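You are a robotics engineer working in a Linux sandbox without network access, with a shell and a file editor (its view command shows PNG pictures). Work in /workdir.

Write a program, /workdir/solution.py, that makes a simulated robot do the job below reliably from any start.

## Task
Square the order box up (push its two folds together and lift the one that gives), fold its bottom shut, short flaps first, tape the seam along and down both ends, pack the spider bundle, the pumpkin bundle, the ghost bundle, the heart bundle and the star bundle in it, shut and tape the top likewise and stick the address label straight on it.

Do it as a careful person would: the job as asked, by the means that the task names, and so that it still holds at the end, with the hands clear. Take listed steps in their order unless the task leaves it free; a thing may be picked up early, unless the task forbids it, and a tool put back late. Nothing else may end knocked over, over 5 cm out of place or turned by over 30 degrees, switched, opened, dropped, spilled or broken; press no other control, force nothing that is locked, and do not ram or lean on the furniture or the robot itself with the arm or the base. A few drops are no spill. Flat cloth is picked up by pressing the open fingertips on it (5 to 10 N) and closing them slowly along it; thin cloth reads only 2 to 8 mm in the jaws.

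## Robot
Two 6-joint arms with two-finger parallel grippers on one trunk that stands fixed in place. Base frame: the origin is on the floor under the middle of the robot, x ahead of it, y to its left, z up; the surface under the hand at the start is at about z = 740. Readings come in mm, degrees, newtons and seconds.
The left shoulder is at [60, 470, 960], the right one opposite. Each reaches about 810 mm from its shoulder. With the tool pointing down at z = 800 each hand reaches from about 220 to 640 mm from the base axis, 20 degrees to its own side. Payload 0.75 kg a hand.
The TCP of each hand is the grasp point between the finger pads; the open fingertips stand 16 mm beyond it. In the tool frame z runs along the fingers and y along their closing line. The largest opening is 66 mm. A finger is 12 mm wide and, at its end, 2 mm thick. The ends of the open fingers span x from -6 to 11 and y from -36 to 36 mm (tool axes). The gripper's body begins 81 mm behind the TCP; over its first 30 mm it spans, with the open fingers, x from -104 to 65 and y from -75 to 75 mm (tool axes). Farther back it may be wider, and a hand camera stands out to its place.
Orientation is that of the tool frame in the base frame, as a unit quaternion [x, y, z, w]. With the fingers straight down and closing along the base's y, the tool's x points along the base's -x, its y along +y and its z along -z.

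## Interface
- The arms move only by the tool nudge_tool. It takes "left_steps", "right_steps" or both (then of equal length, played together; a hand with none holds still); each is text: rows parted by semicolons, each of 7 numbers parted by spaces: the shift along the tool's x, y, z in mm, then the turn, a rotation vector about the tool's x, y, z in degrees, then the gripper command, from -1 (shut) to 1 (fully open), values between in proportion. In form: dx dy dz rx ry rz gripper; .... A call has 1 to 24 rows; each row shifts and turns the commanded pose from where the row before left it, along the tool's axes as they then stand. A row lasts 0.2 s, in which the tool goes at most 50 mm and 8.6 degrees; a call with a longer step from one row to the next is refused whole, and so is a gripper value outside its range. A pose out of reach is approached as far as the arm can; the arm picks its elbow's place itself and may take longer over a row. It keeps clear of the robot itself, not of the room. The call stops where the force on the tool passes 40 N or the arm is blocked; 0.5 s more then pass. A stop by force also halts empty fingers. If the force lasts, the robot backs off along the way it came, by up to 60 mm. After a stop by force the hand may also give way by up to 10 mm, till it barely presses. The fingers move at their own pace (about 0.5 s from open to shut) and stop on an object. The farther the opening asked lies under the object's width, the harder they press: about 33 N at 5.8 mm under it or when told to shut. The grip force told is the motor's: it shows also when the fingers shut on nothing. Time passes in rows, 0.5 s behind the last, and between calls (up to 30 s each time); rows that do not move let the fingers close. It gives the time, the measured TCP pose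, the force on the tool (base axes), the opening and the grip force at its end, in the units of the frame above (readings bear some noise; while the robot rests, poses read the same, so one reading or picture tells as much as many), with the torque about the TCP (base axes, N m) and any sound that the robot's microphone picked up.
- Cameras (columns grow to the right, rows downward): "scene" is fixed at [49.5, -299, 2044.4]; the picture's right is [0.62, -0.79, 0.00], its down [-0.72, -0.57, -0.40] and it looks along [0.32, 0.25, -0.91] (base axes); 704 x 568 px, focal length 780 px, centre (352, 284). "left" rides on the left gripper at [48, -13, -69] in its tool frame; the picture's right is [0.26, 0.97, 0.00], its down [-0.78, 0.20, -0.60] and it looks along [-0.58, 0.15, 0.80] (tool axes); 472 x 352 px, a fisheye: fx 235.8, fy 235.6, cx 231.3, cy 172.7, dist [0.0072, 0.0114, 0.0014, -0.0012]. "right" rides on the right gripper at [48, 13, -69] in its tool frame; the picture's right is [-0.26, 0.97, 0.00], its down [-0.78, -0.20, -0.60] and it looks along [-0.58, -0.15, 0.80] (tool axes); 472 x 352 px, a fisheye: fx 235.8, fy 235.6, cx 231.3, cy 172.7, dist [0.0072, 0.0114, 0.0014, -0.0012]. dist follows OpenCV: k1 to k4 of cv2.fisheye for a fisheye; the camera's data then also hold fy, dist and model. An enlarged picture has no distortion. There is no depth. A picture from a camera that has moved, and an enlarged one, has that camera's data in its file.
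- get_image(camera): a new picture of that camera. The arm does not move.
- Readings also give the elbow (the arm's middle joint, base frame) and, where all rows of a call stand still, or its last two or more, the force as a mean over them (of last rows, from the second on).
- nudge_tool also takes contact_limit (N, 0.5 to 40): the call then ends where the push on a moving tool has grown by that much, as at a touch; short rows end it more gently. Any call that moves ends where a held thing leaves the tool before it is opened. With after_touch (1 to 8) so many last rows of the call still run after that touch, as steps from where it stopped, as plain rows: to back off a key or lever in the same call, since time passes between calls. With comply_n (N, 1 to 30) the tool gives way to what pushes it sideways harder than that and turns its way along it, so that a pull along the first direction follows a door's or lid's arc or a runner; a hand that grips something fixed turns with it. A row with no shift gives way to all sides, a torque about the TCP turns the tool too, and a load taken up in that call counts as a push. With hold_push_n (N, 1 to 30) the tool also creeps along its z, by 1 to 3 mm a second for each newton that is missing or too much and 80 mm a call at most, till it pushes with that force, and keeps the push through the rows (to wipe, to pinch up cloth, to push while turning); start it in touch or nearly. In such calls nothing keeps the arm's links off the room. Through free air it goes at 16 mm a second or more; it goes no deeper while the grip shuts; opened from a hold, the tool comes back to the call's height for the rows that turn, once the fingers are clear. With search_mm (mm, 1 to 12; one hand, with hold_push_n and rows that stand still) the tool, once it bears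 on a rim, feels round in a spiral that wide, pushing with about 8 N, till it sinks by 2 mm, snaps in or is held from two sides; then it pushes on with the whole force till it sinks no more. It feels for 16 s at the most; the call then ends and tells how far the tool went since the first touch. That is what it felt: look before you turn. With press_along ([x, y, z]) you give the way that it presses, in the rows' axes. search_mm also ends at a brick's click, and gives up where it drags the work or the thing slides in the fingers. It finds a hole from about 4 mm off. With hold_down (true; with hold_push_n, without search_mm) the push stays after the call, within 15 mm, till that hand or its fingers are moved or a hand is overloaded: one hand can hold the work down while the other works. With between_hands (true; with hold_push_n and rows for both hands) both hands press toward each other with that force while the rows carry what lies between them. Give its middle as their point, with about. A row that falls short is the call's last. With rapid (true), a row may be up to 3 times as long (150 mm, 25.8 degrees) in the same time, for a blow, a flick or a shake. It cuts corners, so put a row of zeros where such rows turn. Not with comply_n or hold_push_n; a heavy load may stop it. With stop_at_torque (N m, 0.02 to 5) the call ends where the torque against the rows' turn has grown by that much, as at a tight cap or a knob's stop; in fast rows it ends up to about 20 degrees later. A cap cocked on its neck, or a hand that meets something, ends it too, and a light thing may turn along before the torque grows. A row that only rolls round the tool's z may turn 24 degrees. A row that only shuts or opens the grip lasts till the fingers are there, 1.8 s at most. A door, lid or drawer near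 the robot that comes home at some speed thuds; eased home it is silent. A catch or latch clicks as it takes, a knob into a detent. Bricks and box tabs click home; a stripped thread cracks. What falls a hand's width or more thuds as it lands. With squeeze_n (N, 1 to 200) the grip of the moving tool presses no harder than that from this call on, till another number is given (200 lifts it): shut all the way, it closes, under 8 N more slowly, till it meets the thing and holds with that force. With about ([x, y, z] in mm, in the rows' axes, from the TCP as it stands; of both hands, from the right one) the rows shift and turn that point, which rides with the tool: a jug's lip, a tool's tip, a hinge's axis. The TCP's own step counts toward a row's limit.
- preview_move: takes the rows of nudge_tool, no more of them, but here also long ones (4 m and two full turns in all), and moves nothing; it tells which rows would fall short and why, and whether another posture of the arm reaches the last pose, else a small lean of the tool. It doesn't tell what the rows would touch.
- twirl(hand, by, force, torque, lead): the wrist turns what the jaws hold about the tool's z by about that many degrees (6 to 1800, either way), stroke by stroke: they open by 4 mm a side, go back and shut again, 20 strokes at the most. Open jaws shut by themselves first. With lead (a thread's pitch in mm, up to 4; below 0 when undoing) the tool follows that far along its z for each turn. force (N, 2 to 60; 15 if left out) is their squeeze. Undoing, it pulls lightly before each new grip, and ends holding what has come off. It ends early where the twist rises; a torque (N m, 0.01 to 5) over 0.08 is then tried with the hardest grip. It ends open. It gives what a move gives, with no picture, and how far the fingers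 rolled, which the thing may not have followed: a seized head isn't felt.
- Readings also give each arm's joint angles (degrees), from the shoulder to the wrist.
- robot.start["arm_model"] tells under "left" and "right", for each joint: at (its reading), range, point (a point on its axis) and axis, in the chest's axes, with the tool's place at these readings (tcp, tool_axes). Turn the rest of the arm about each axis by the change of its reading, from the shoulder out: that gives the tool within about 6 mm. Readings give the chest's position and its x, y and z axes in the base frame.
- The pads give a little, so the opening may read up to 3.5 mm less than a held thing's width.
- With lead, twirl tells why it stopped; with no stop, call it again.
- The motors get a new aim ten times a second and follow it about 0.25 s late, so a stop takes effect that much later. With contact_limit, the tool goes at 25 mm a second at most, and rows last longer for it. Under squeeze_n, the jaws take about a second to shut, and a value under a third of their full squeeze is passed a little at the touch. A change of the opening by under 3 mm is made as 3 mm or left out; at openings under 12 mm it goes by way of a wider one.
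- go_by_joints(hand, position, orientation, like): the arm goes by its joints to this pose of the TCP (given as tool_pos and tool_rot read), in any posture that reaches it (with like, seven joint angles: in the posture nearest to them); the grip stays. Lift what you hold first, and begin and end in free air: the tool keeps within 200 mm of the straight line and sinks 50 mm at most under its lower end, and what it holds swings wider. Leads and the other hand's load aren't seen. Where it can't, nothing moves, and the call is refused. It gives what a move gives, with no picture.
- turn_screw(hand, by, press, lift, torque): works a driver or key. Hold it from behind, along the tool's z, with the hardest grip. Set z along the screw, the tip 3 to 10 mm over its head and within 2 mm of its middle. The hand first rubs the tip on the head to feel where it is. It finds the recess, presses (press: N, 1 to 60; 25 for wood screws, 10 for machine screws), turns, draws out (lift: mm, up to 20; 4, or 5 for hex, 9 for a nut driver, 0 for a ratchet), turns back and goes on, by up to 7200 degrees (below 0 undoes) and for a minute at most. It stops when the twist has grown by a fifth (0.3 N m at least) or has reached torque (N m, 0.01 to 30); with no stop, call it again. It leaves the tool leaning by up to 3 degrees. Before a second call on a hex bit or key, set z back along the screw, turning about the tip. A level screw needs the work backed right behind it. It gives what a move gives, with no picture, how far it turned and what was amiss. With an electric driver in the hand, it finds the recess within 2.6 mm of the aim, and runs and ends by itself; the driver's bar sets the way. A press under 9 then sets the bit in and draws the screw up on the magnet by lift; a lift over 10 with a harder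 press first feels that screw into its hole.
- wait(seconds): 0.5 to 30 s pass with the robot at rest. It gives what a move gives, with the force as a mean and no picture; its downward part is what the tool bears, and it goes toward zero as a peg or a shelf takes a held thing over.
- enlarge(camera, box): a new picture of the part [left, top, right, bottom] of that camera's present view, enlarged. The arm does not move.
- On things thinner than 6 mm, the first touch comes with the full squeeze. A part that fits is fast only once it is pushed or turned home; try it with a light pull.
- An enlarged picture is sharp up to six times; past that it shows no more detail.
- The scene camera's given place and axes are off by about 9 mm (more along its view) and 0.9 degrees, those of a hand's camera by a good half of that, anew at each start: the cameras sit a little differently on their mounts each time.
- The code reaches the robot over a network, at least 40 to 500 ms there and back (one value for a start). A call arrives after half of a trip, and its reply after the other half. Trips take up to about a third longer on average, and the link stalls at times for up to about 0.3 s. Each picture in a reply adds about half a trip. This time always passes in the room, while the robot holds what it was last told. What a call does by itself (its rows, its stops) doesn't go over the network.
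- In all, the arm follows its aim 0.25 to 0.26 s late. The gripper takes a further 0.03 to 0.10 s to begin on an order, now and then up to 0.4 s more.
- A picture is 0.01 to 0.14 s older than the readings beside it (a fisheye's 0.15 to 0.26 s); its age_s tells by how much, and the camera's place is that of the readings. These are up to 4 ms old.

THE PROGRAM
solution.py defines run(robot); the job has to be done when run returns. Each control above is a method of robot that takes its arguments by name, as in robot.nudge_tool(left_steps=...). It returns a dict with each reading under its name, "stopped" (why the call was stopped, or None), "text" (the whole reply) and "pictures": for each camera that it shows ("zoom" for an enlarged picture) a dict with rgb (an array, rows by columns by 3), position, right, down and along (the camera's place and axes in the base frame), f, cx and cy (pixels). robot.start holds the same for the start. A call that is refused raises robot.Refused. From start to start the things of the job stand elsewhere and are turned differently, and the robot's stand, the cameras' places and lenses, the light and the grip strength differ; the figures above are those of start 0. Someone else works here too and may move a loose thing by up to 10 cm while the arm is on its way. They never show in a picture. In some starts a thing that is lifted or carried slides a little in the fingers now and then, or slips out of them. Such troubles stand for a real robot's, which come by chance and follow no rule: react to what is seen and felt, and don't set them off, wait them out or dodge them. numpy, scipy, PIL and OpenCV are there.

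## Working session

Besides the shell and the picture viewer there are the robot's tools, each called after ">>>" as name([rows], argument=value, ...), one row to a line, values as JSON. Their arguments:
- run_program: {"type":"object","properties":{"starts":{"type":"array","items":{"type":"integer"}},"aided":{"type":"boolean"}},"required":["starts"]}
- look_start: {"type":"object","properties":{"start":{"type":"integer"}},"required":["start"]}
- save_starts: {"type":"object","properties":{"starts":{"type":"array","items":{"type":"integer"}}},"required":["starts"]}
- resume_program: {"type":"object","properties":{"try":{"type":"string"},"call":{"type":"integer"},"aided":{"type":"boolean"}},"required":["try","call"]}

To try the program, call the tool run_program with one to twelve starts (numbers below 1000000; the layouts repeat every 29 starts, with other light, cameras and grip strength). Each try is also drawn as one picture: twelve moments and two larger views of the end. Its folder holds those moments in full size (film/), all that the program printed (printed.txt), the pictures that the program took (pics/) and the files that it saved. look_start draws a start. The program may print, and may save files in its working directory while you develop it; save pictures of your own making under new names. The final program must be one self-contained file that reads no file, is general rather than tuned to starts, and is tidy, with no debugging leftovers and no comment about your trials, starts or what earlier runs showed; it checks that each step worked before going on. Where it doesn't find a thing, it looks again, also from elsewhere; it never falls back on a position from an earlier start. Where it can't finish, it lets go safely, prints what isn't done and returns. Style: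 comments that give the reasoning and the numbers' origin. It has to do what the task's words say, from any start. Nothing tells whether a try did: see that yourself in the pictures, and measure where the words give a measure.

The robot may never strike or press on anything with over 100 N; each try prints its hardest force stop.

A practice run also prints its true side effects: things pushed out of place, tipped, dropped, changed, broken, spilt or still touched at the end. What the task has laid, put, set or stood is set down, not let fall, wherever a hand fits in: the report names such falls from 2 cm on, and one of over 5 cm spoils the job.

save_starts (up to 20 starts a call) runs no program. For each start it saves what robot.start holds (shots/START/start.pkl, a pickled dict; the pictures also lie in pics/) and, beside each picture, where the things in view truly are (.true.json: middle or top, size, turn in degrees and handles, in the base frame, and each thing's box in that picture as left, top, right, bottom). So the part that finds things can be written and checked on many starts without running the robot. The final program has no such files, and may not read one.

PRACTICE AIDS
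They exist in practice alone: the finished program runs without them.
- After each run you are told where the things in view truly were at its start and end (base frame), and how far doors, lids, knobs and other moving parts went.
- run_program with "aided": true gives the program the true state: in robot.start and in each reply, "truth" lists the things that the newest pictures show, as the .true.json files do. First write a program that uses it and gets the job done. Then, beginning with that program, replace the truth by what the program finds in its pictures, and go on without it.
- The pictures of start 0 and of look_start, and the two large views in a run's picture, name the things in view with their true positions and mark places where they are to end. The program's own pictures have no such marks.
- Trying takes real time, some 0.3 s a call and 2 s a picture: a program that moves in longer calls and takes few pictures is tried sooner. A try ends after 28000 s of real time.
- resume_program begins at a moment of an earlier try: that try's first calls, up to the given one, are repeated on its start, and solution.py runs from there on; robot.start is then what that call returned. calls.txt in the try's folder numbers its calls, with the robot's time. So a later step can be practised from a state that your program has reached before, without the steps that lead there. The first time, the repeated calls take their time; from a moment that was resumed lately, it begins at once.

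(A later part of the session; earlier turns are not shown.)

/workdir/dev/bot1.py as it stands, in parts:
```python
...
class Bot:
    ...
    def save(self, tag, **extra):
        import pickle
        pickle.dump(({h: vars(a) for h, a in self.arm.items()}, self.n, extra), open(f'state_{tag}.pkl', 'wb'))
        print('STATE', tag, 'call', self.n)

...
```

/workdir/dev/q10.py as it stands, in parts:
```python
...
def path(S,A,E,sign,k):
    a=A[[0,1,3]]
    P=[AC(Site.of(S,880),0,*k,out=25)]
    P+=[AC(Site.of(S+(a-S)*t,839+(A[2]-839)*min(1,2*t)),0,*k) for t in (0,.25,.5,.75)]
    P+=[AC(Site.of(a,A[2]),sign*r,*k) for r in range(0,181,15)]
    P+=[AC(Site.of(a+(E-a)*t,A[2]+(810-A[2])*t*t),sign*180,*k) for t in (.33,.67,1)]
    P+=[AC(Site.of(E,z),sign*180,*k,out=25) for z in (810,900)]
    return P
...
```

View /workdir/v/ends091.png

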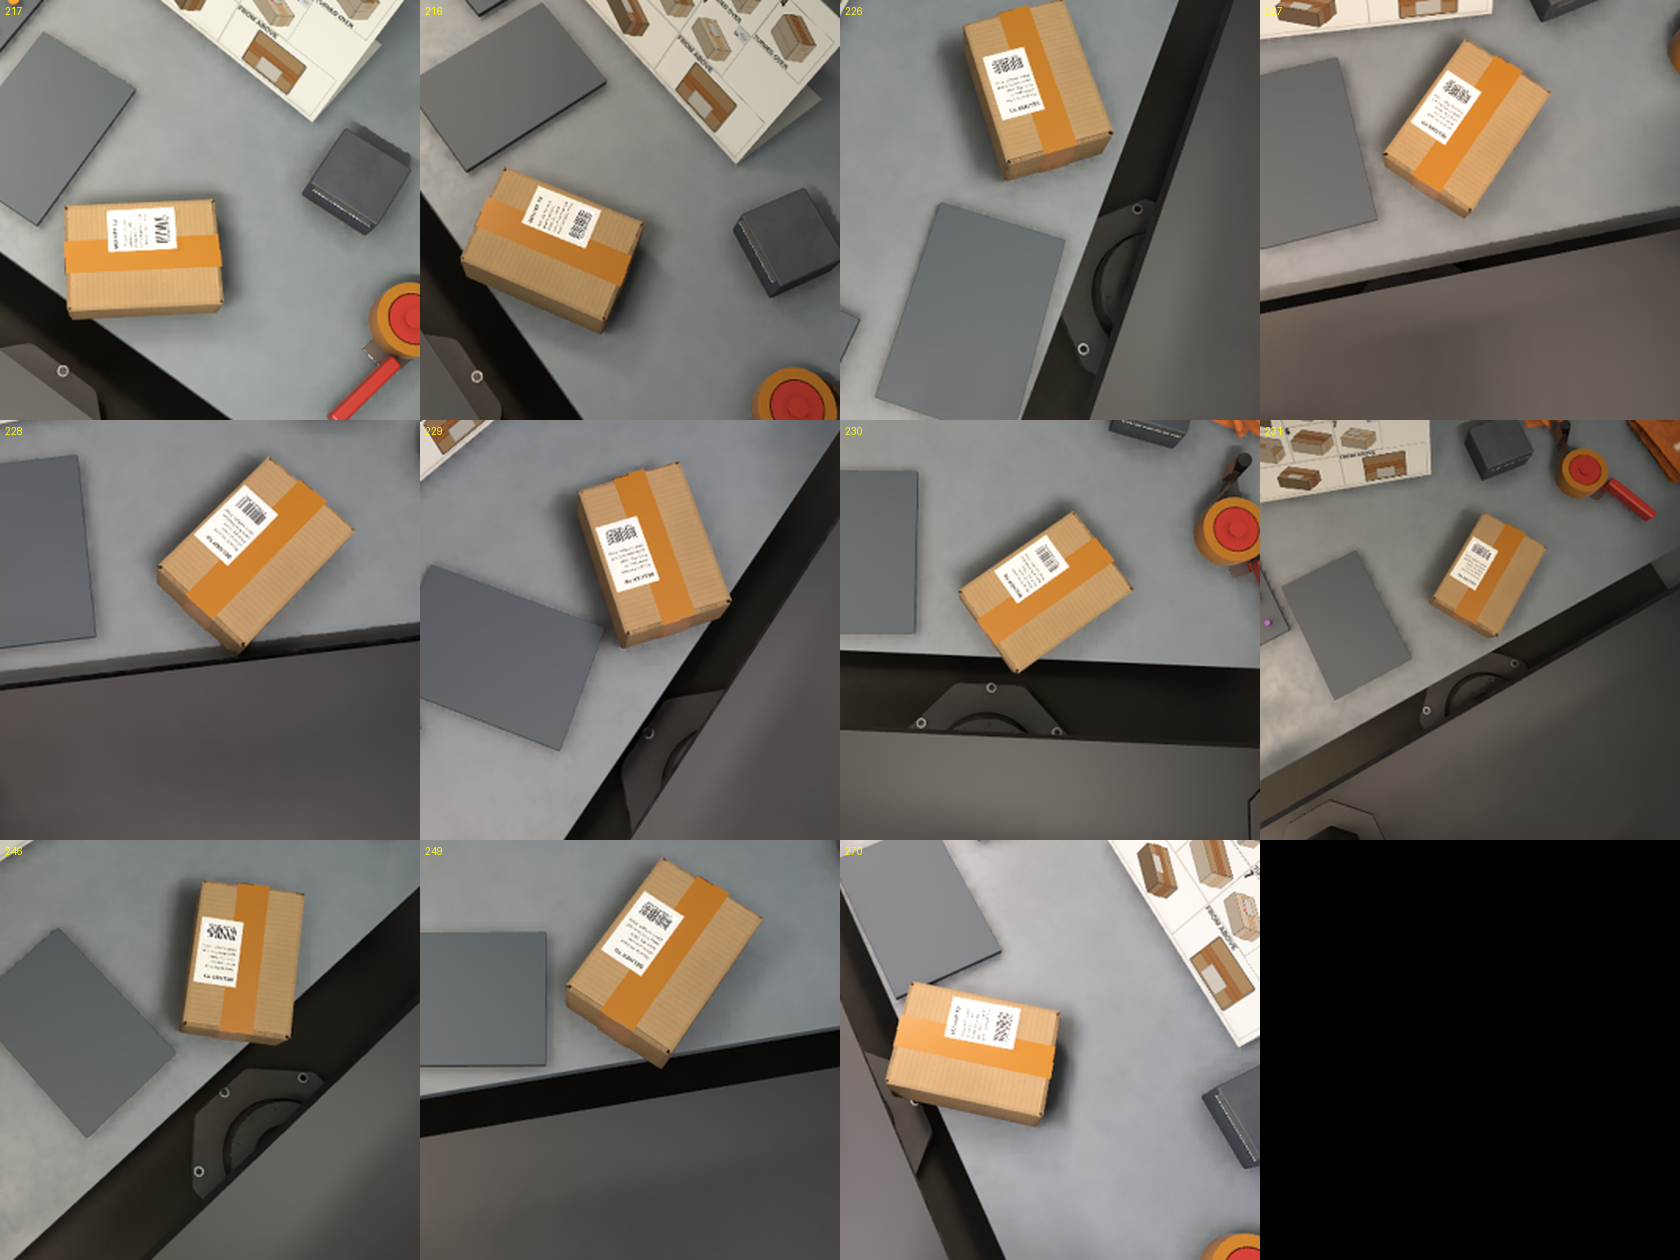

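```bash
cd /workdir; for s in 227 231; do echo == $s; grep -n -i "left the tool" runs/091_start$s/calls.txt | cut -c1-200; done; head -3 runs/091_start227/calls.txt | cut -c1-250; for s in 226 227 228 229 230 231 245 246 249 270; do echo $s $(ls runs/091_start$s/film); done; python3 - <<'E'
from PIL import Image, ImageDraw
import glob
S=[226,227,228,229,230,231,246,249,270]
out=Image.new('RGB',(330*5,220*9))
for r,s in enumerate(S):
    F=sorted(glob.glob(f'runs/091_start{s}/film/*.png'))
    for c,k in enumerate((5,6,7,8,9)):
        im=Image.open(F[k]).convert('RGB').crop((130,40,580,340)).resize((330,220),Image.LANCZOS)
        ImageDraw.Draw(im).text((5,5),f'{s} '+F[k].split('/')[-1],fill=(255,255,0))
        out.paste(im,(330*c,220*r))
out.save('v/mid091.png')
E
```

```text
== 227
== 231
1 5.4 s nudge_tool
2 6.3 s nudge_tool
3 11.8 s nudge_tool
226 00_0s.png 01_43s.png 02_94s.png 03_149s.png 04_267s.png 05_422s.png 06_687s.png 07_833s.png 08_1037s.png 09_1281s.png 10_1580s.png 11_1898s.png
227 00_0s.png 01_40s.png 02_91s.png 03_150s.png 04_254s.png 05_393s.png 06_543s.png 07_721s.png 08_880s.png 09_1088s.png 10_1374s.png 11_1627s.png
228 00_0s.png 01_49s.png 02_110s.png 03_159s.png 04_248s.png 05_396s.png 06_617s.png 07_801s.png 08_954s.png 09_1116s.png 10_1381s.png 11_1619s.png
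229 00_0s.png 01_42s.png 02_93s.png 03_152s.png 04_260s.png 05_410s.png 06_686s.png 07_850s.png 08_1065s.png 09_1311s.png 10_1569s.png 11_1871s.png
230 00_0s.png 01_45s.png 02_103s.png 03_168s.png 04_280s.png 05_436s.png 06_610s.png 07_794s.png 08_943s.png 09_1159s.png 10_1443s.png 11_1707s.png
231 00_0s.png 01_45s.png 02_98s.png 03_179s.png 04_285s.png 05_451s.png 06_668s.png 07_826s.png 08_983s.png 09_1282s.png 10_1547s.png 11_1883s.png
245 00_0s.png 01_44s.png 02_97s.png 03_142s.png 04_244s.png 05_388s.png 06_602s.png 07_786s.png 08_972s.png 09_1102s.png 10_1362s.png 11_1626s.png
246 00_0s.png 01_44s.png 02_84s.png 03_140s.png 04_243s.png 05_340s.png 06_529s.png 07_698s.png 08_864s.png 09_1068s.png 10_1247s.png 11_1466s.png
249 00_0s.png 01_41s.png 02_98s.png 03_146s.png 04_235s.png 05_379s.png 06_583s.png 07_769s.png 08_952s.png 09_1116s.png 10_1380s.png 11_1637s.png
270 00_0s.png 01_42s.png 02_98s.png 03_162s.png 04_269s.png 05_438s.png 06_595s.png 07_777s.png 08_971s.png 09_1198s.png 10_1498s.png 11_1759s.png
```

View /workdir/v/mid091.png

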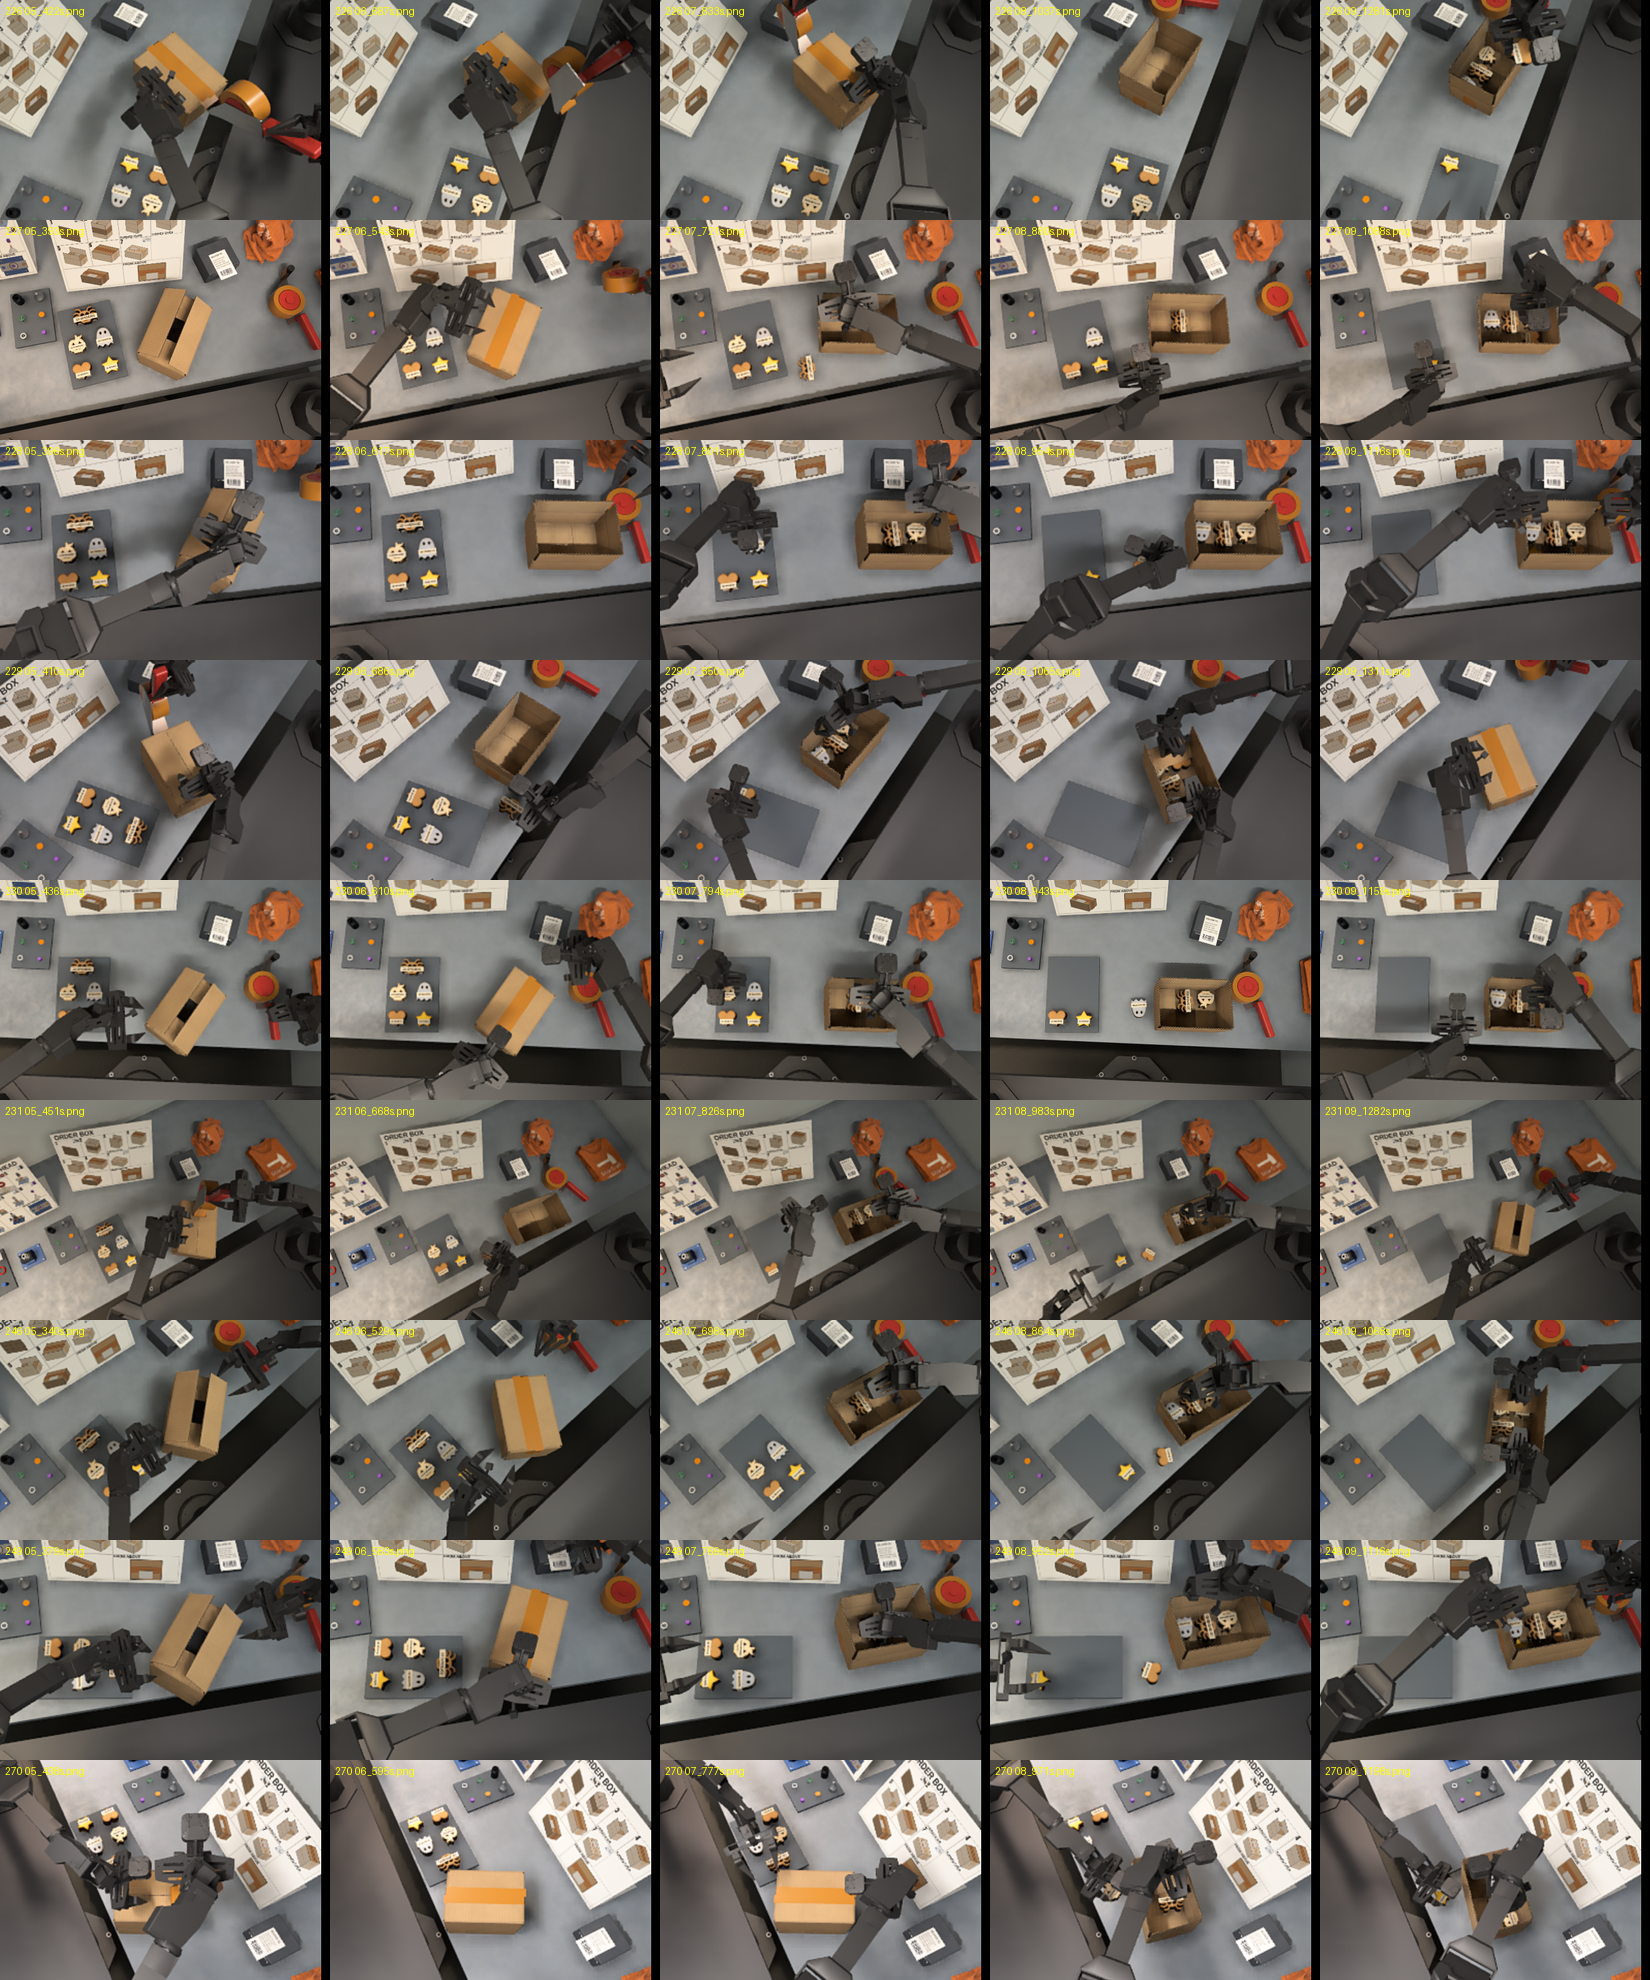

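```bash
cd /workdir; python3 - <<'E'
from PIL import Image, ImageDraw
import glob, os
def sheet(s,t0,t1,name,cams,cols=7,W=260,H=200):
    T={}
    for l in open(f'runs/091_start{s}/calls.txt'):
        p=l.split()
        try: T[int(p[0])]=float(p[1])
        except Exception: pass
    F=sorted(glob.glob(f'runs/091_start{s}/pics/*.png'))
    G=[]
    for f in F:
        b=os.path.basename(f); n=int(b.split('_')[0])
        t=T.get(n,max(T.values()))
        if t0<=t<=t1 and any(c in b for c in cams): G.append((f,b,t))
    print(s,len(G),len(T))
    G=G[:cols*6]
    out=Image.new('RGB',(W*cols,H*((len(G)+cols-1)//cols)))
    for i,(f,b,t) in enumerate(G):
        im=Image.open(f).convert('RGB'); im.thumbnail((W,H))
        ImageDraw.Draw(im).text((3,3),f'{s} {b}',fill=(255,255,0))
        out.paste(im,(W*(i%cols),H*(i//cols)))
    out.save(name)
sheet(227,780,1300,'v/a.png',['zoom'])
sheet(231,780,1330,'v/b.png',['zoom'])
sheet(245,1280,1700,'v/c.png',['zoom'],cols=6)
E
```

```text
227 7 768
231 11 793
245 11 726
```

View /workdir/v/a.png

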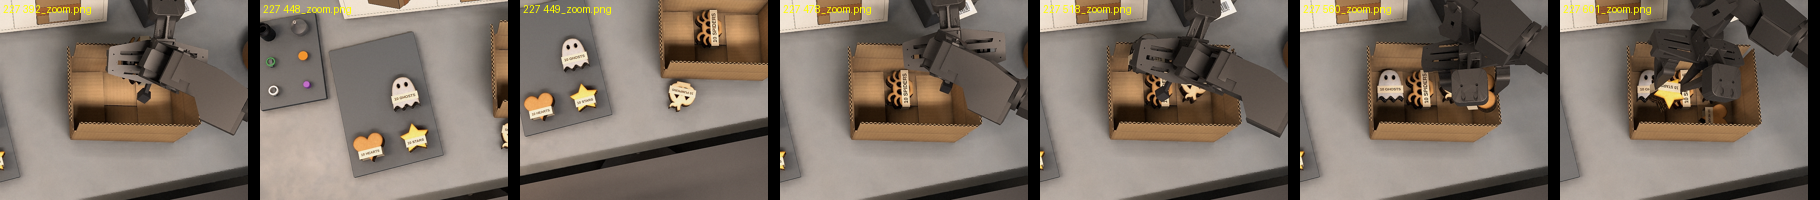

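View /workdir/v/b.png

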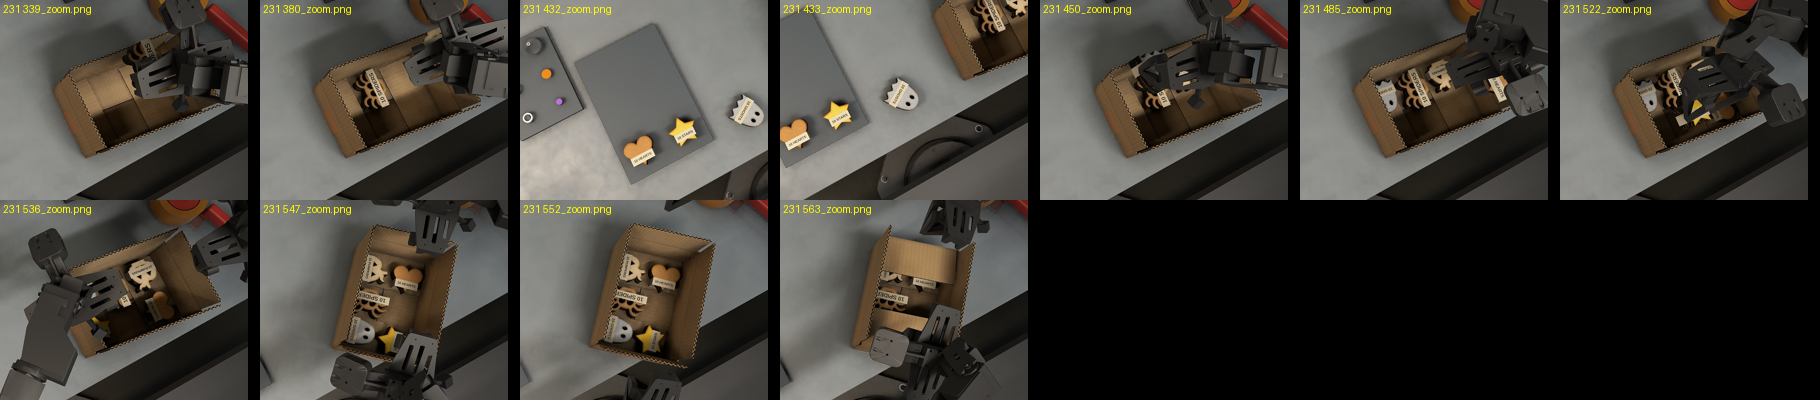

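View /workdir/v/c.png

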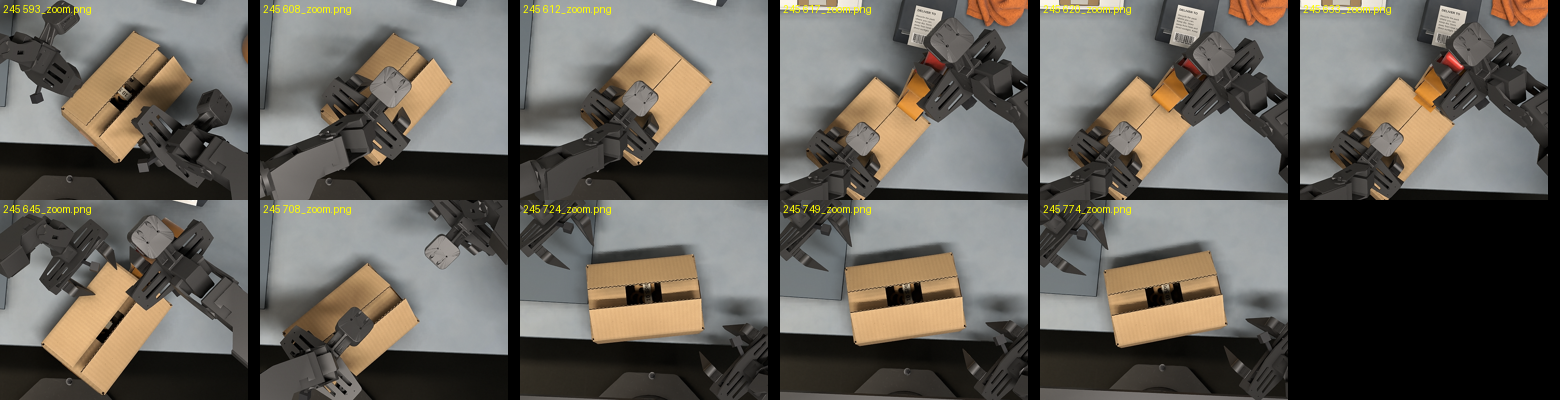

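```bash
cd /workdir; python3 - <<'E'
from PIL import Image, ImageDraw
import glob, os, numpy as np, cv2
S=[226,227,228,229,230,246,249,270]
W,H=300,240
out=Image.new('RGB',(W*5,H*len(S)))
for r,s in enumerate(S):
    F=sorted(glob.glob(f'runs/091_start{s}/pics/*zoom.png'))
    # the last pictures in which the star's yellow shows
    keep=[]
    for f in F:
        a=cv2.cvtColor(cv2.imread(f),cv2.COLOR_BGR2HSV)
        m=(a[...,0]>=21)&(a[...,0]<=32)&(a[...,1]>150)&(a[...,2]>70)
        if 150<m.sum(): keep.append(F.index(f))
    n=len(F)
    T=[i for i in keep if i<n-10]
    k=T[-1] if T else n//2
    for c,i in enumerate(range(k-2,k+3)):
        im=Image.open(F[i]).convert('RGB'); im.thumbnail((W,H))
        ImageDraw.Draw(im).text((3,3),f'{s} {os.path.basename(F[i])}',fill=(255,255,0))
        out.paste(im,(W*c,H*r))
out.save('v/a.png')
E
```

```text
(no output)
```

View /workdir/v/a.png

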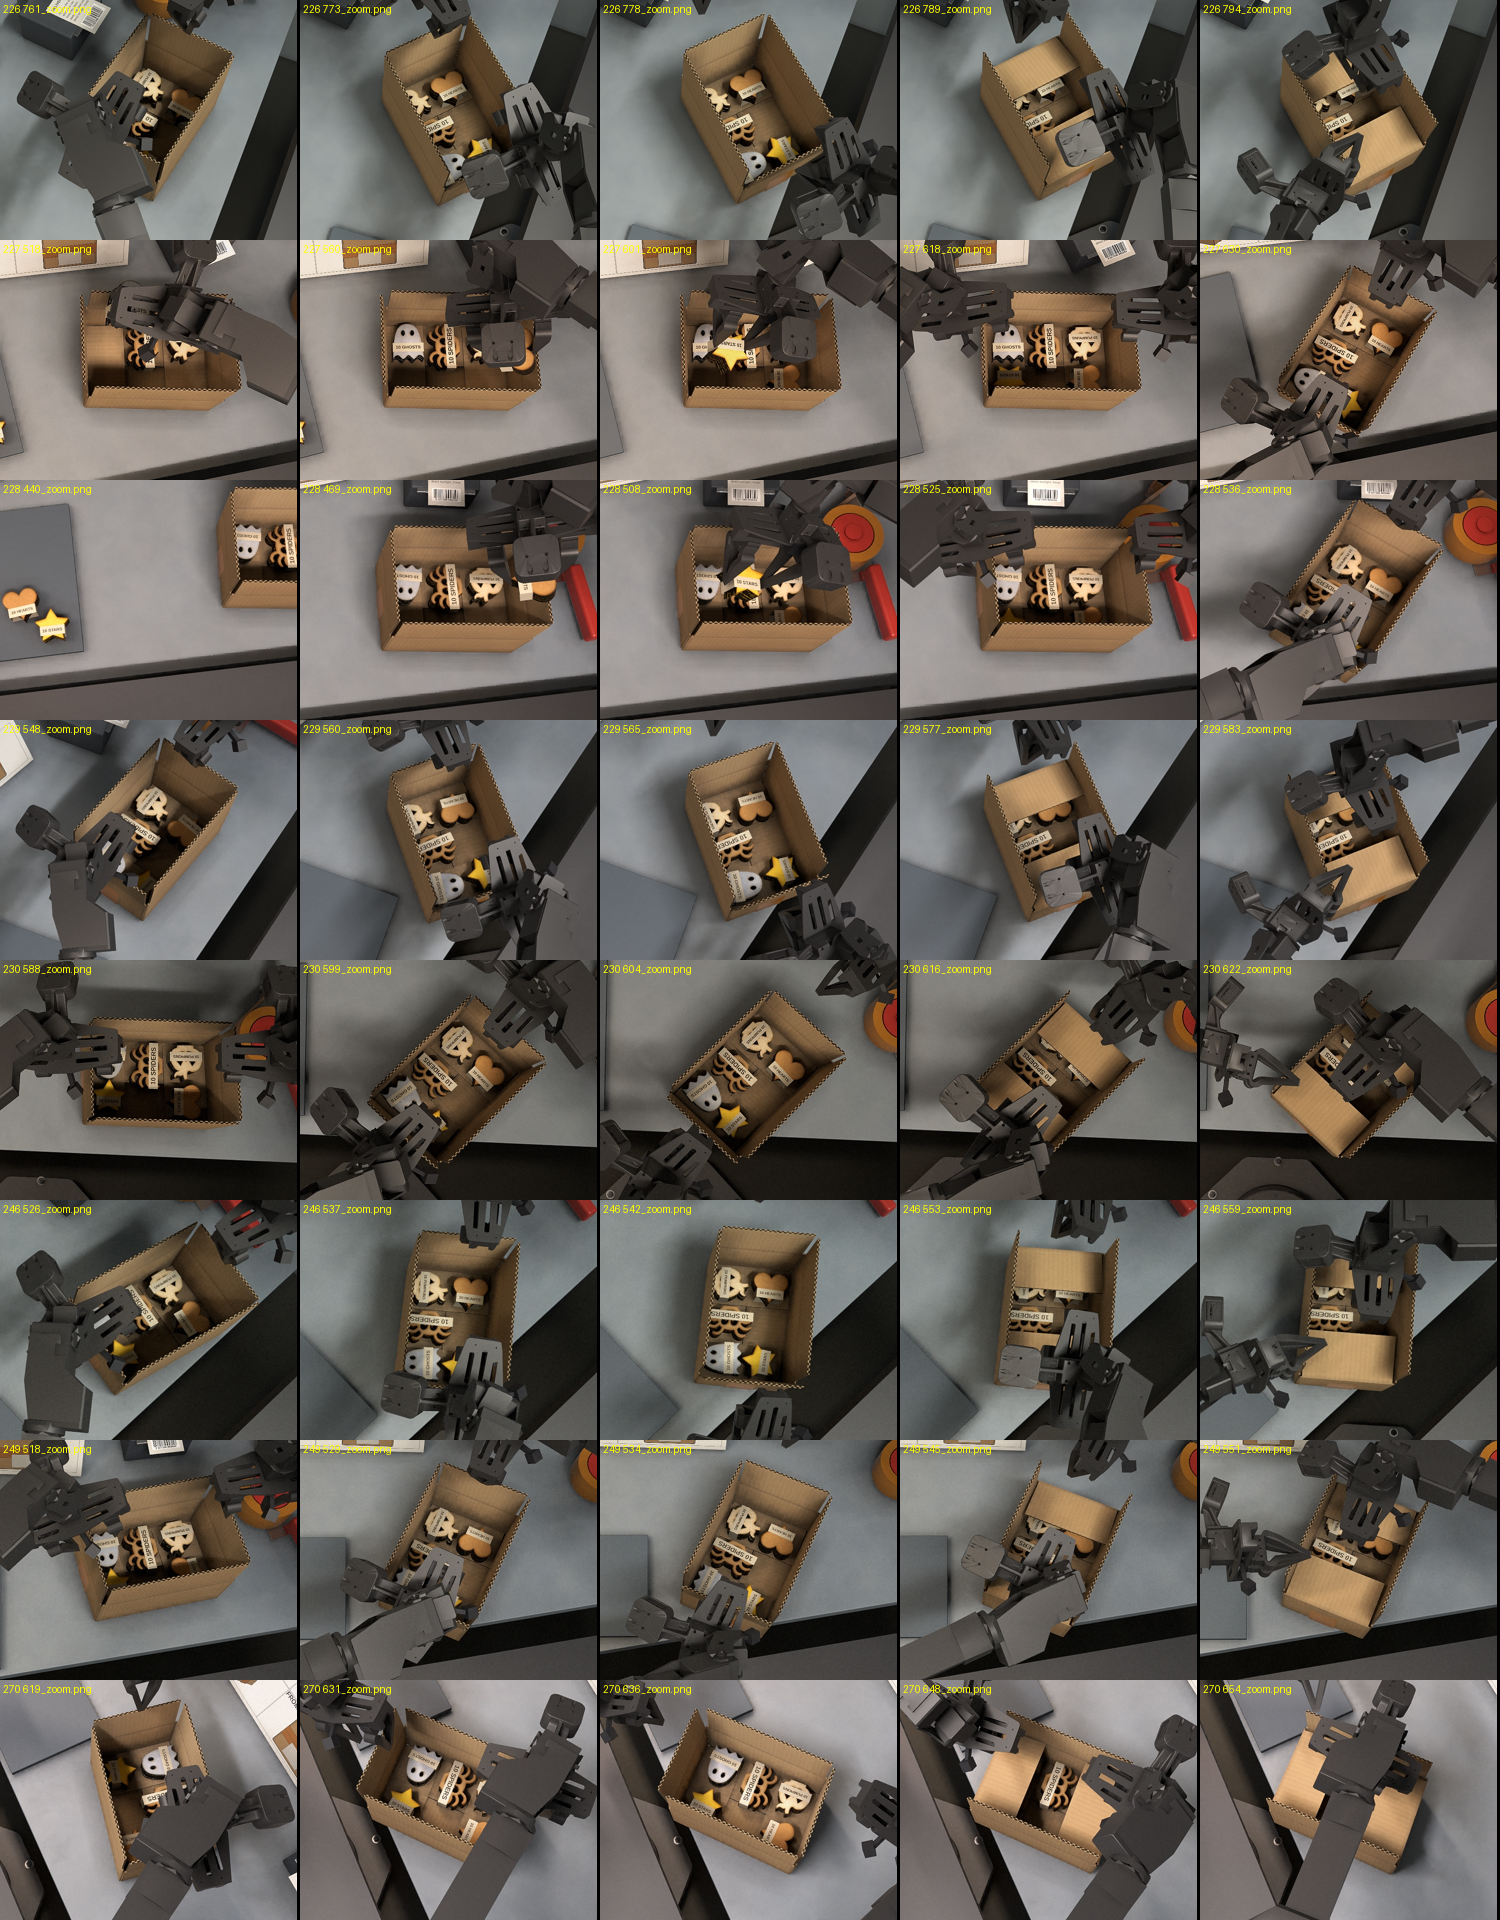

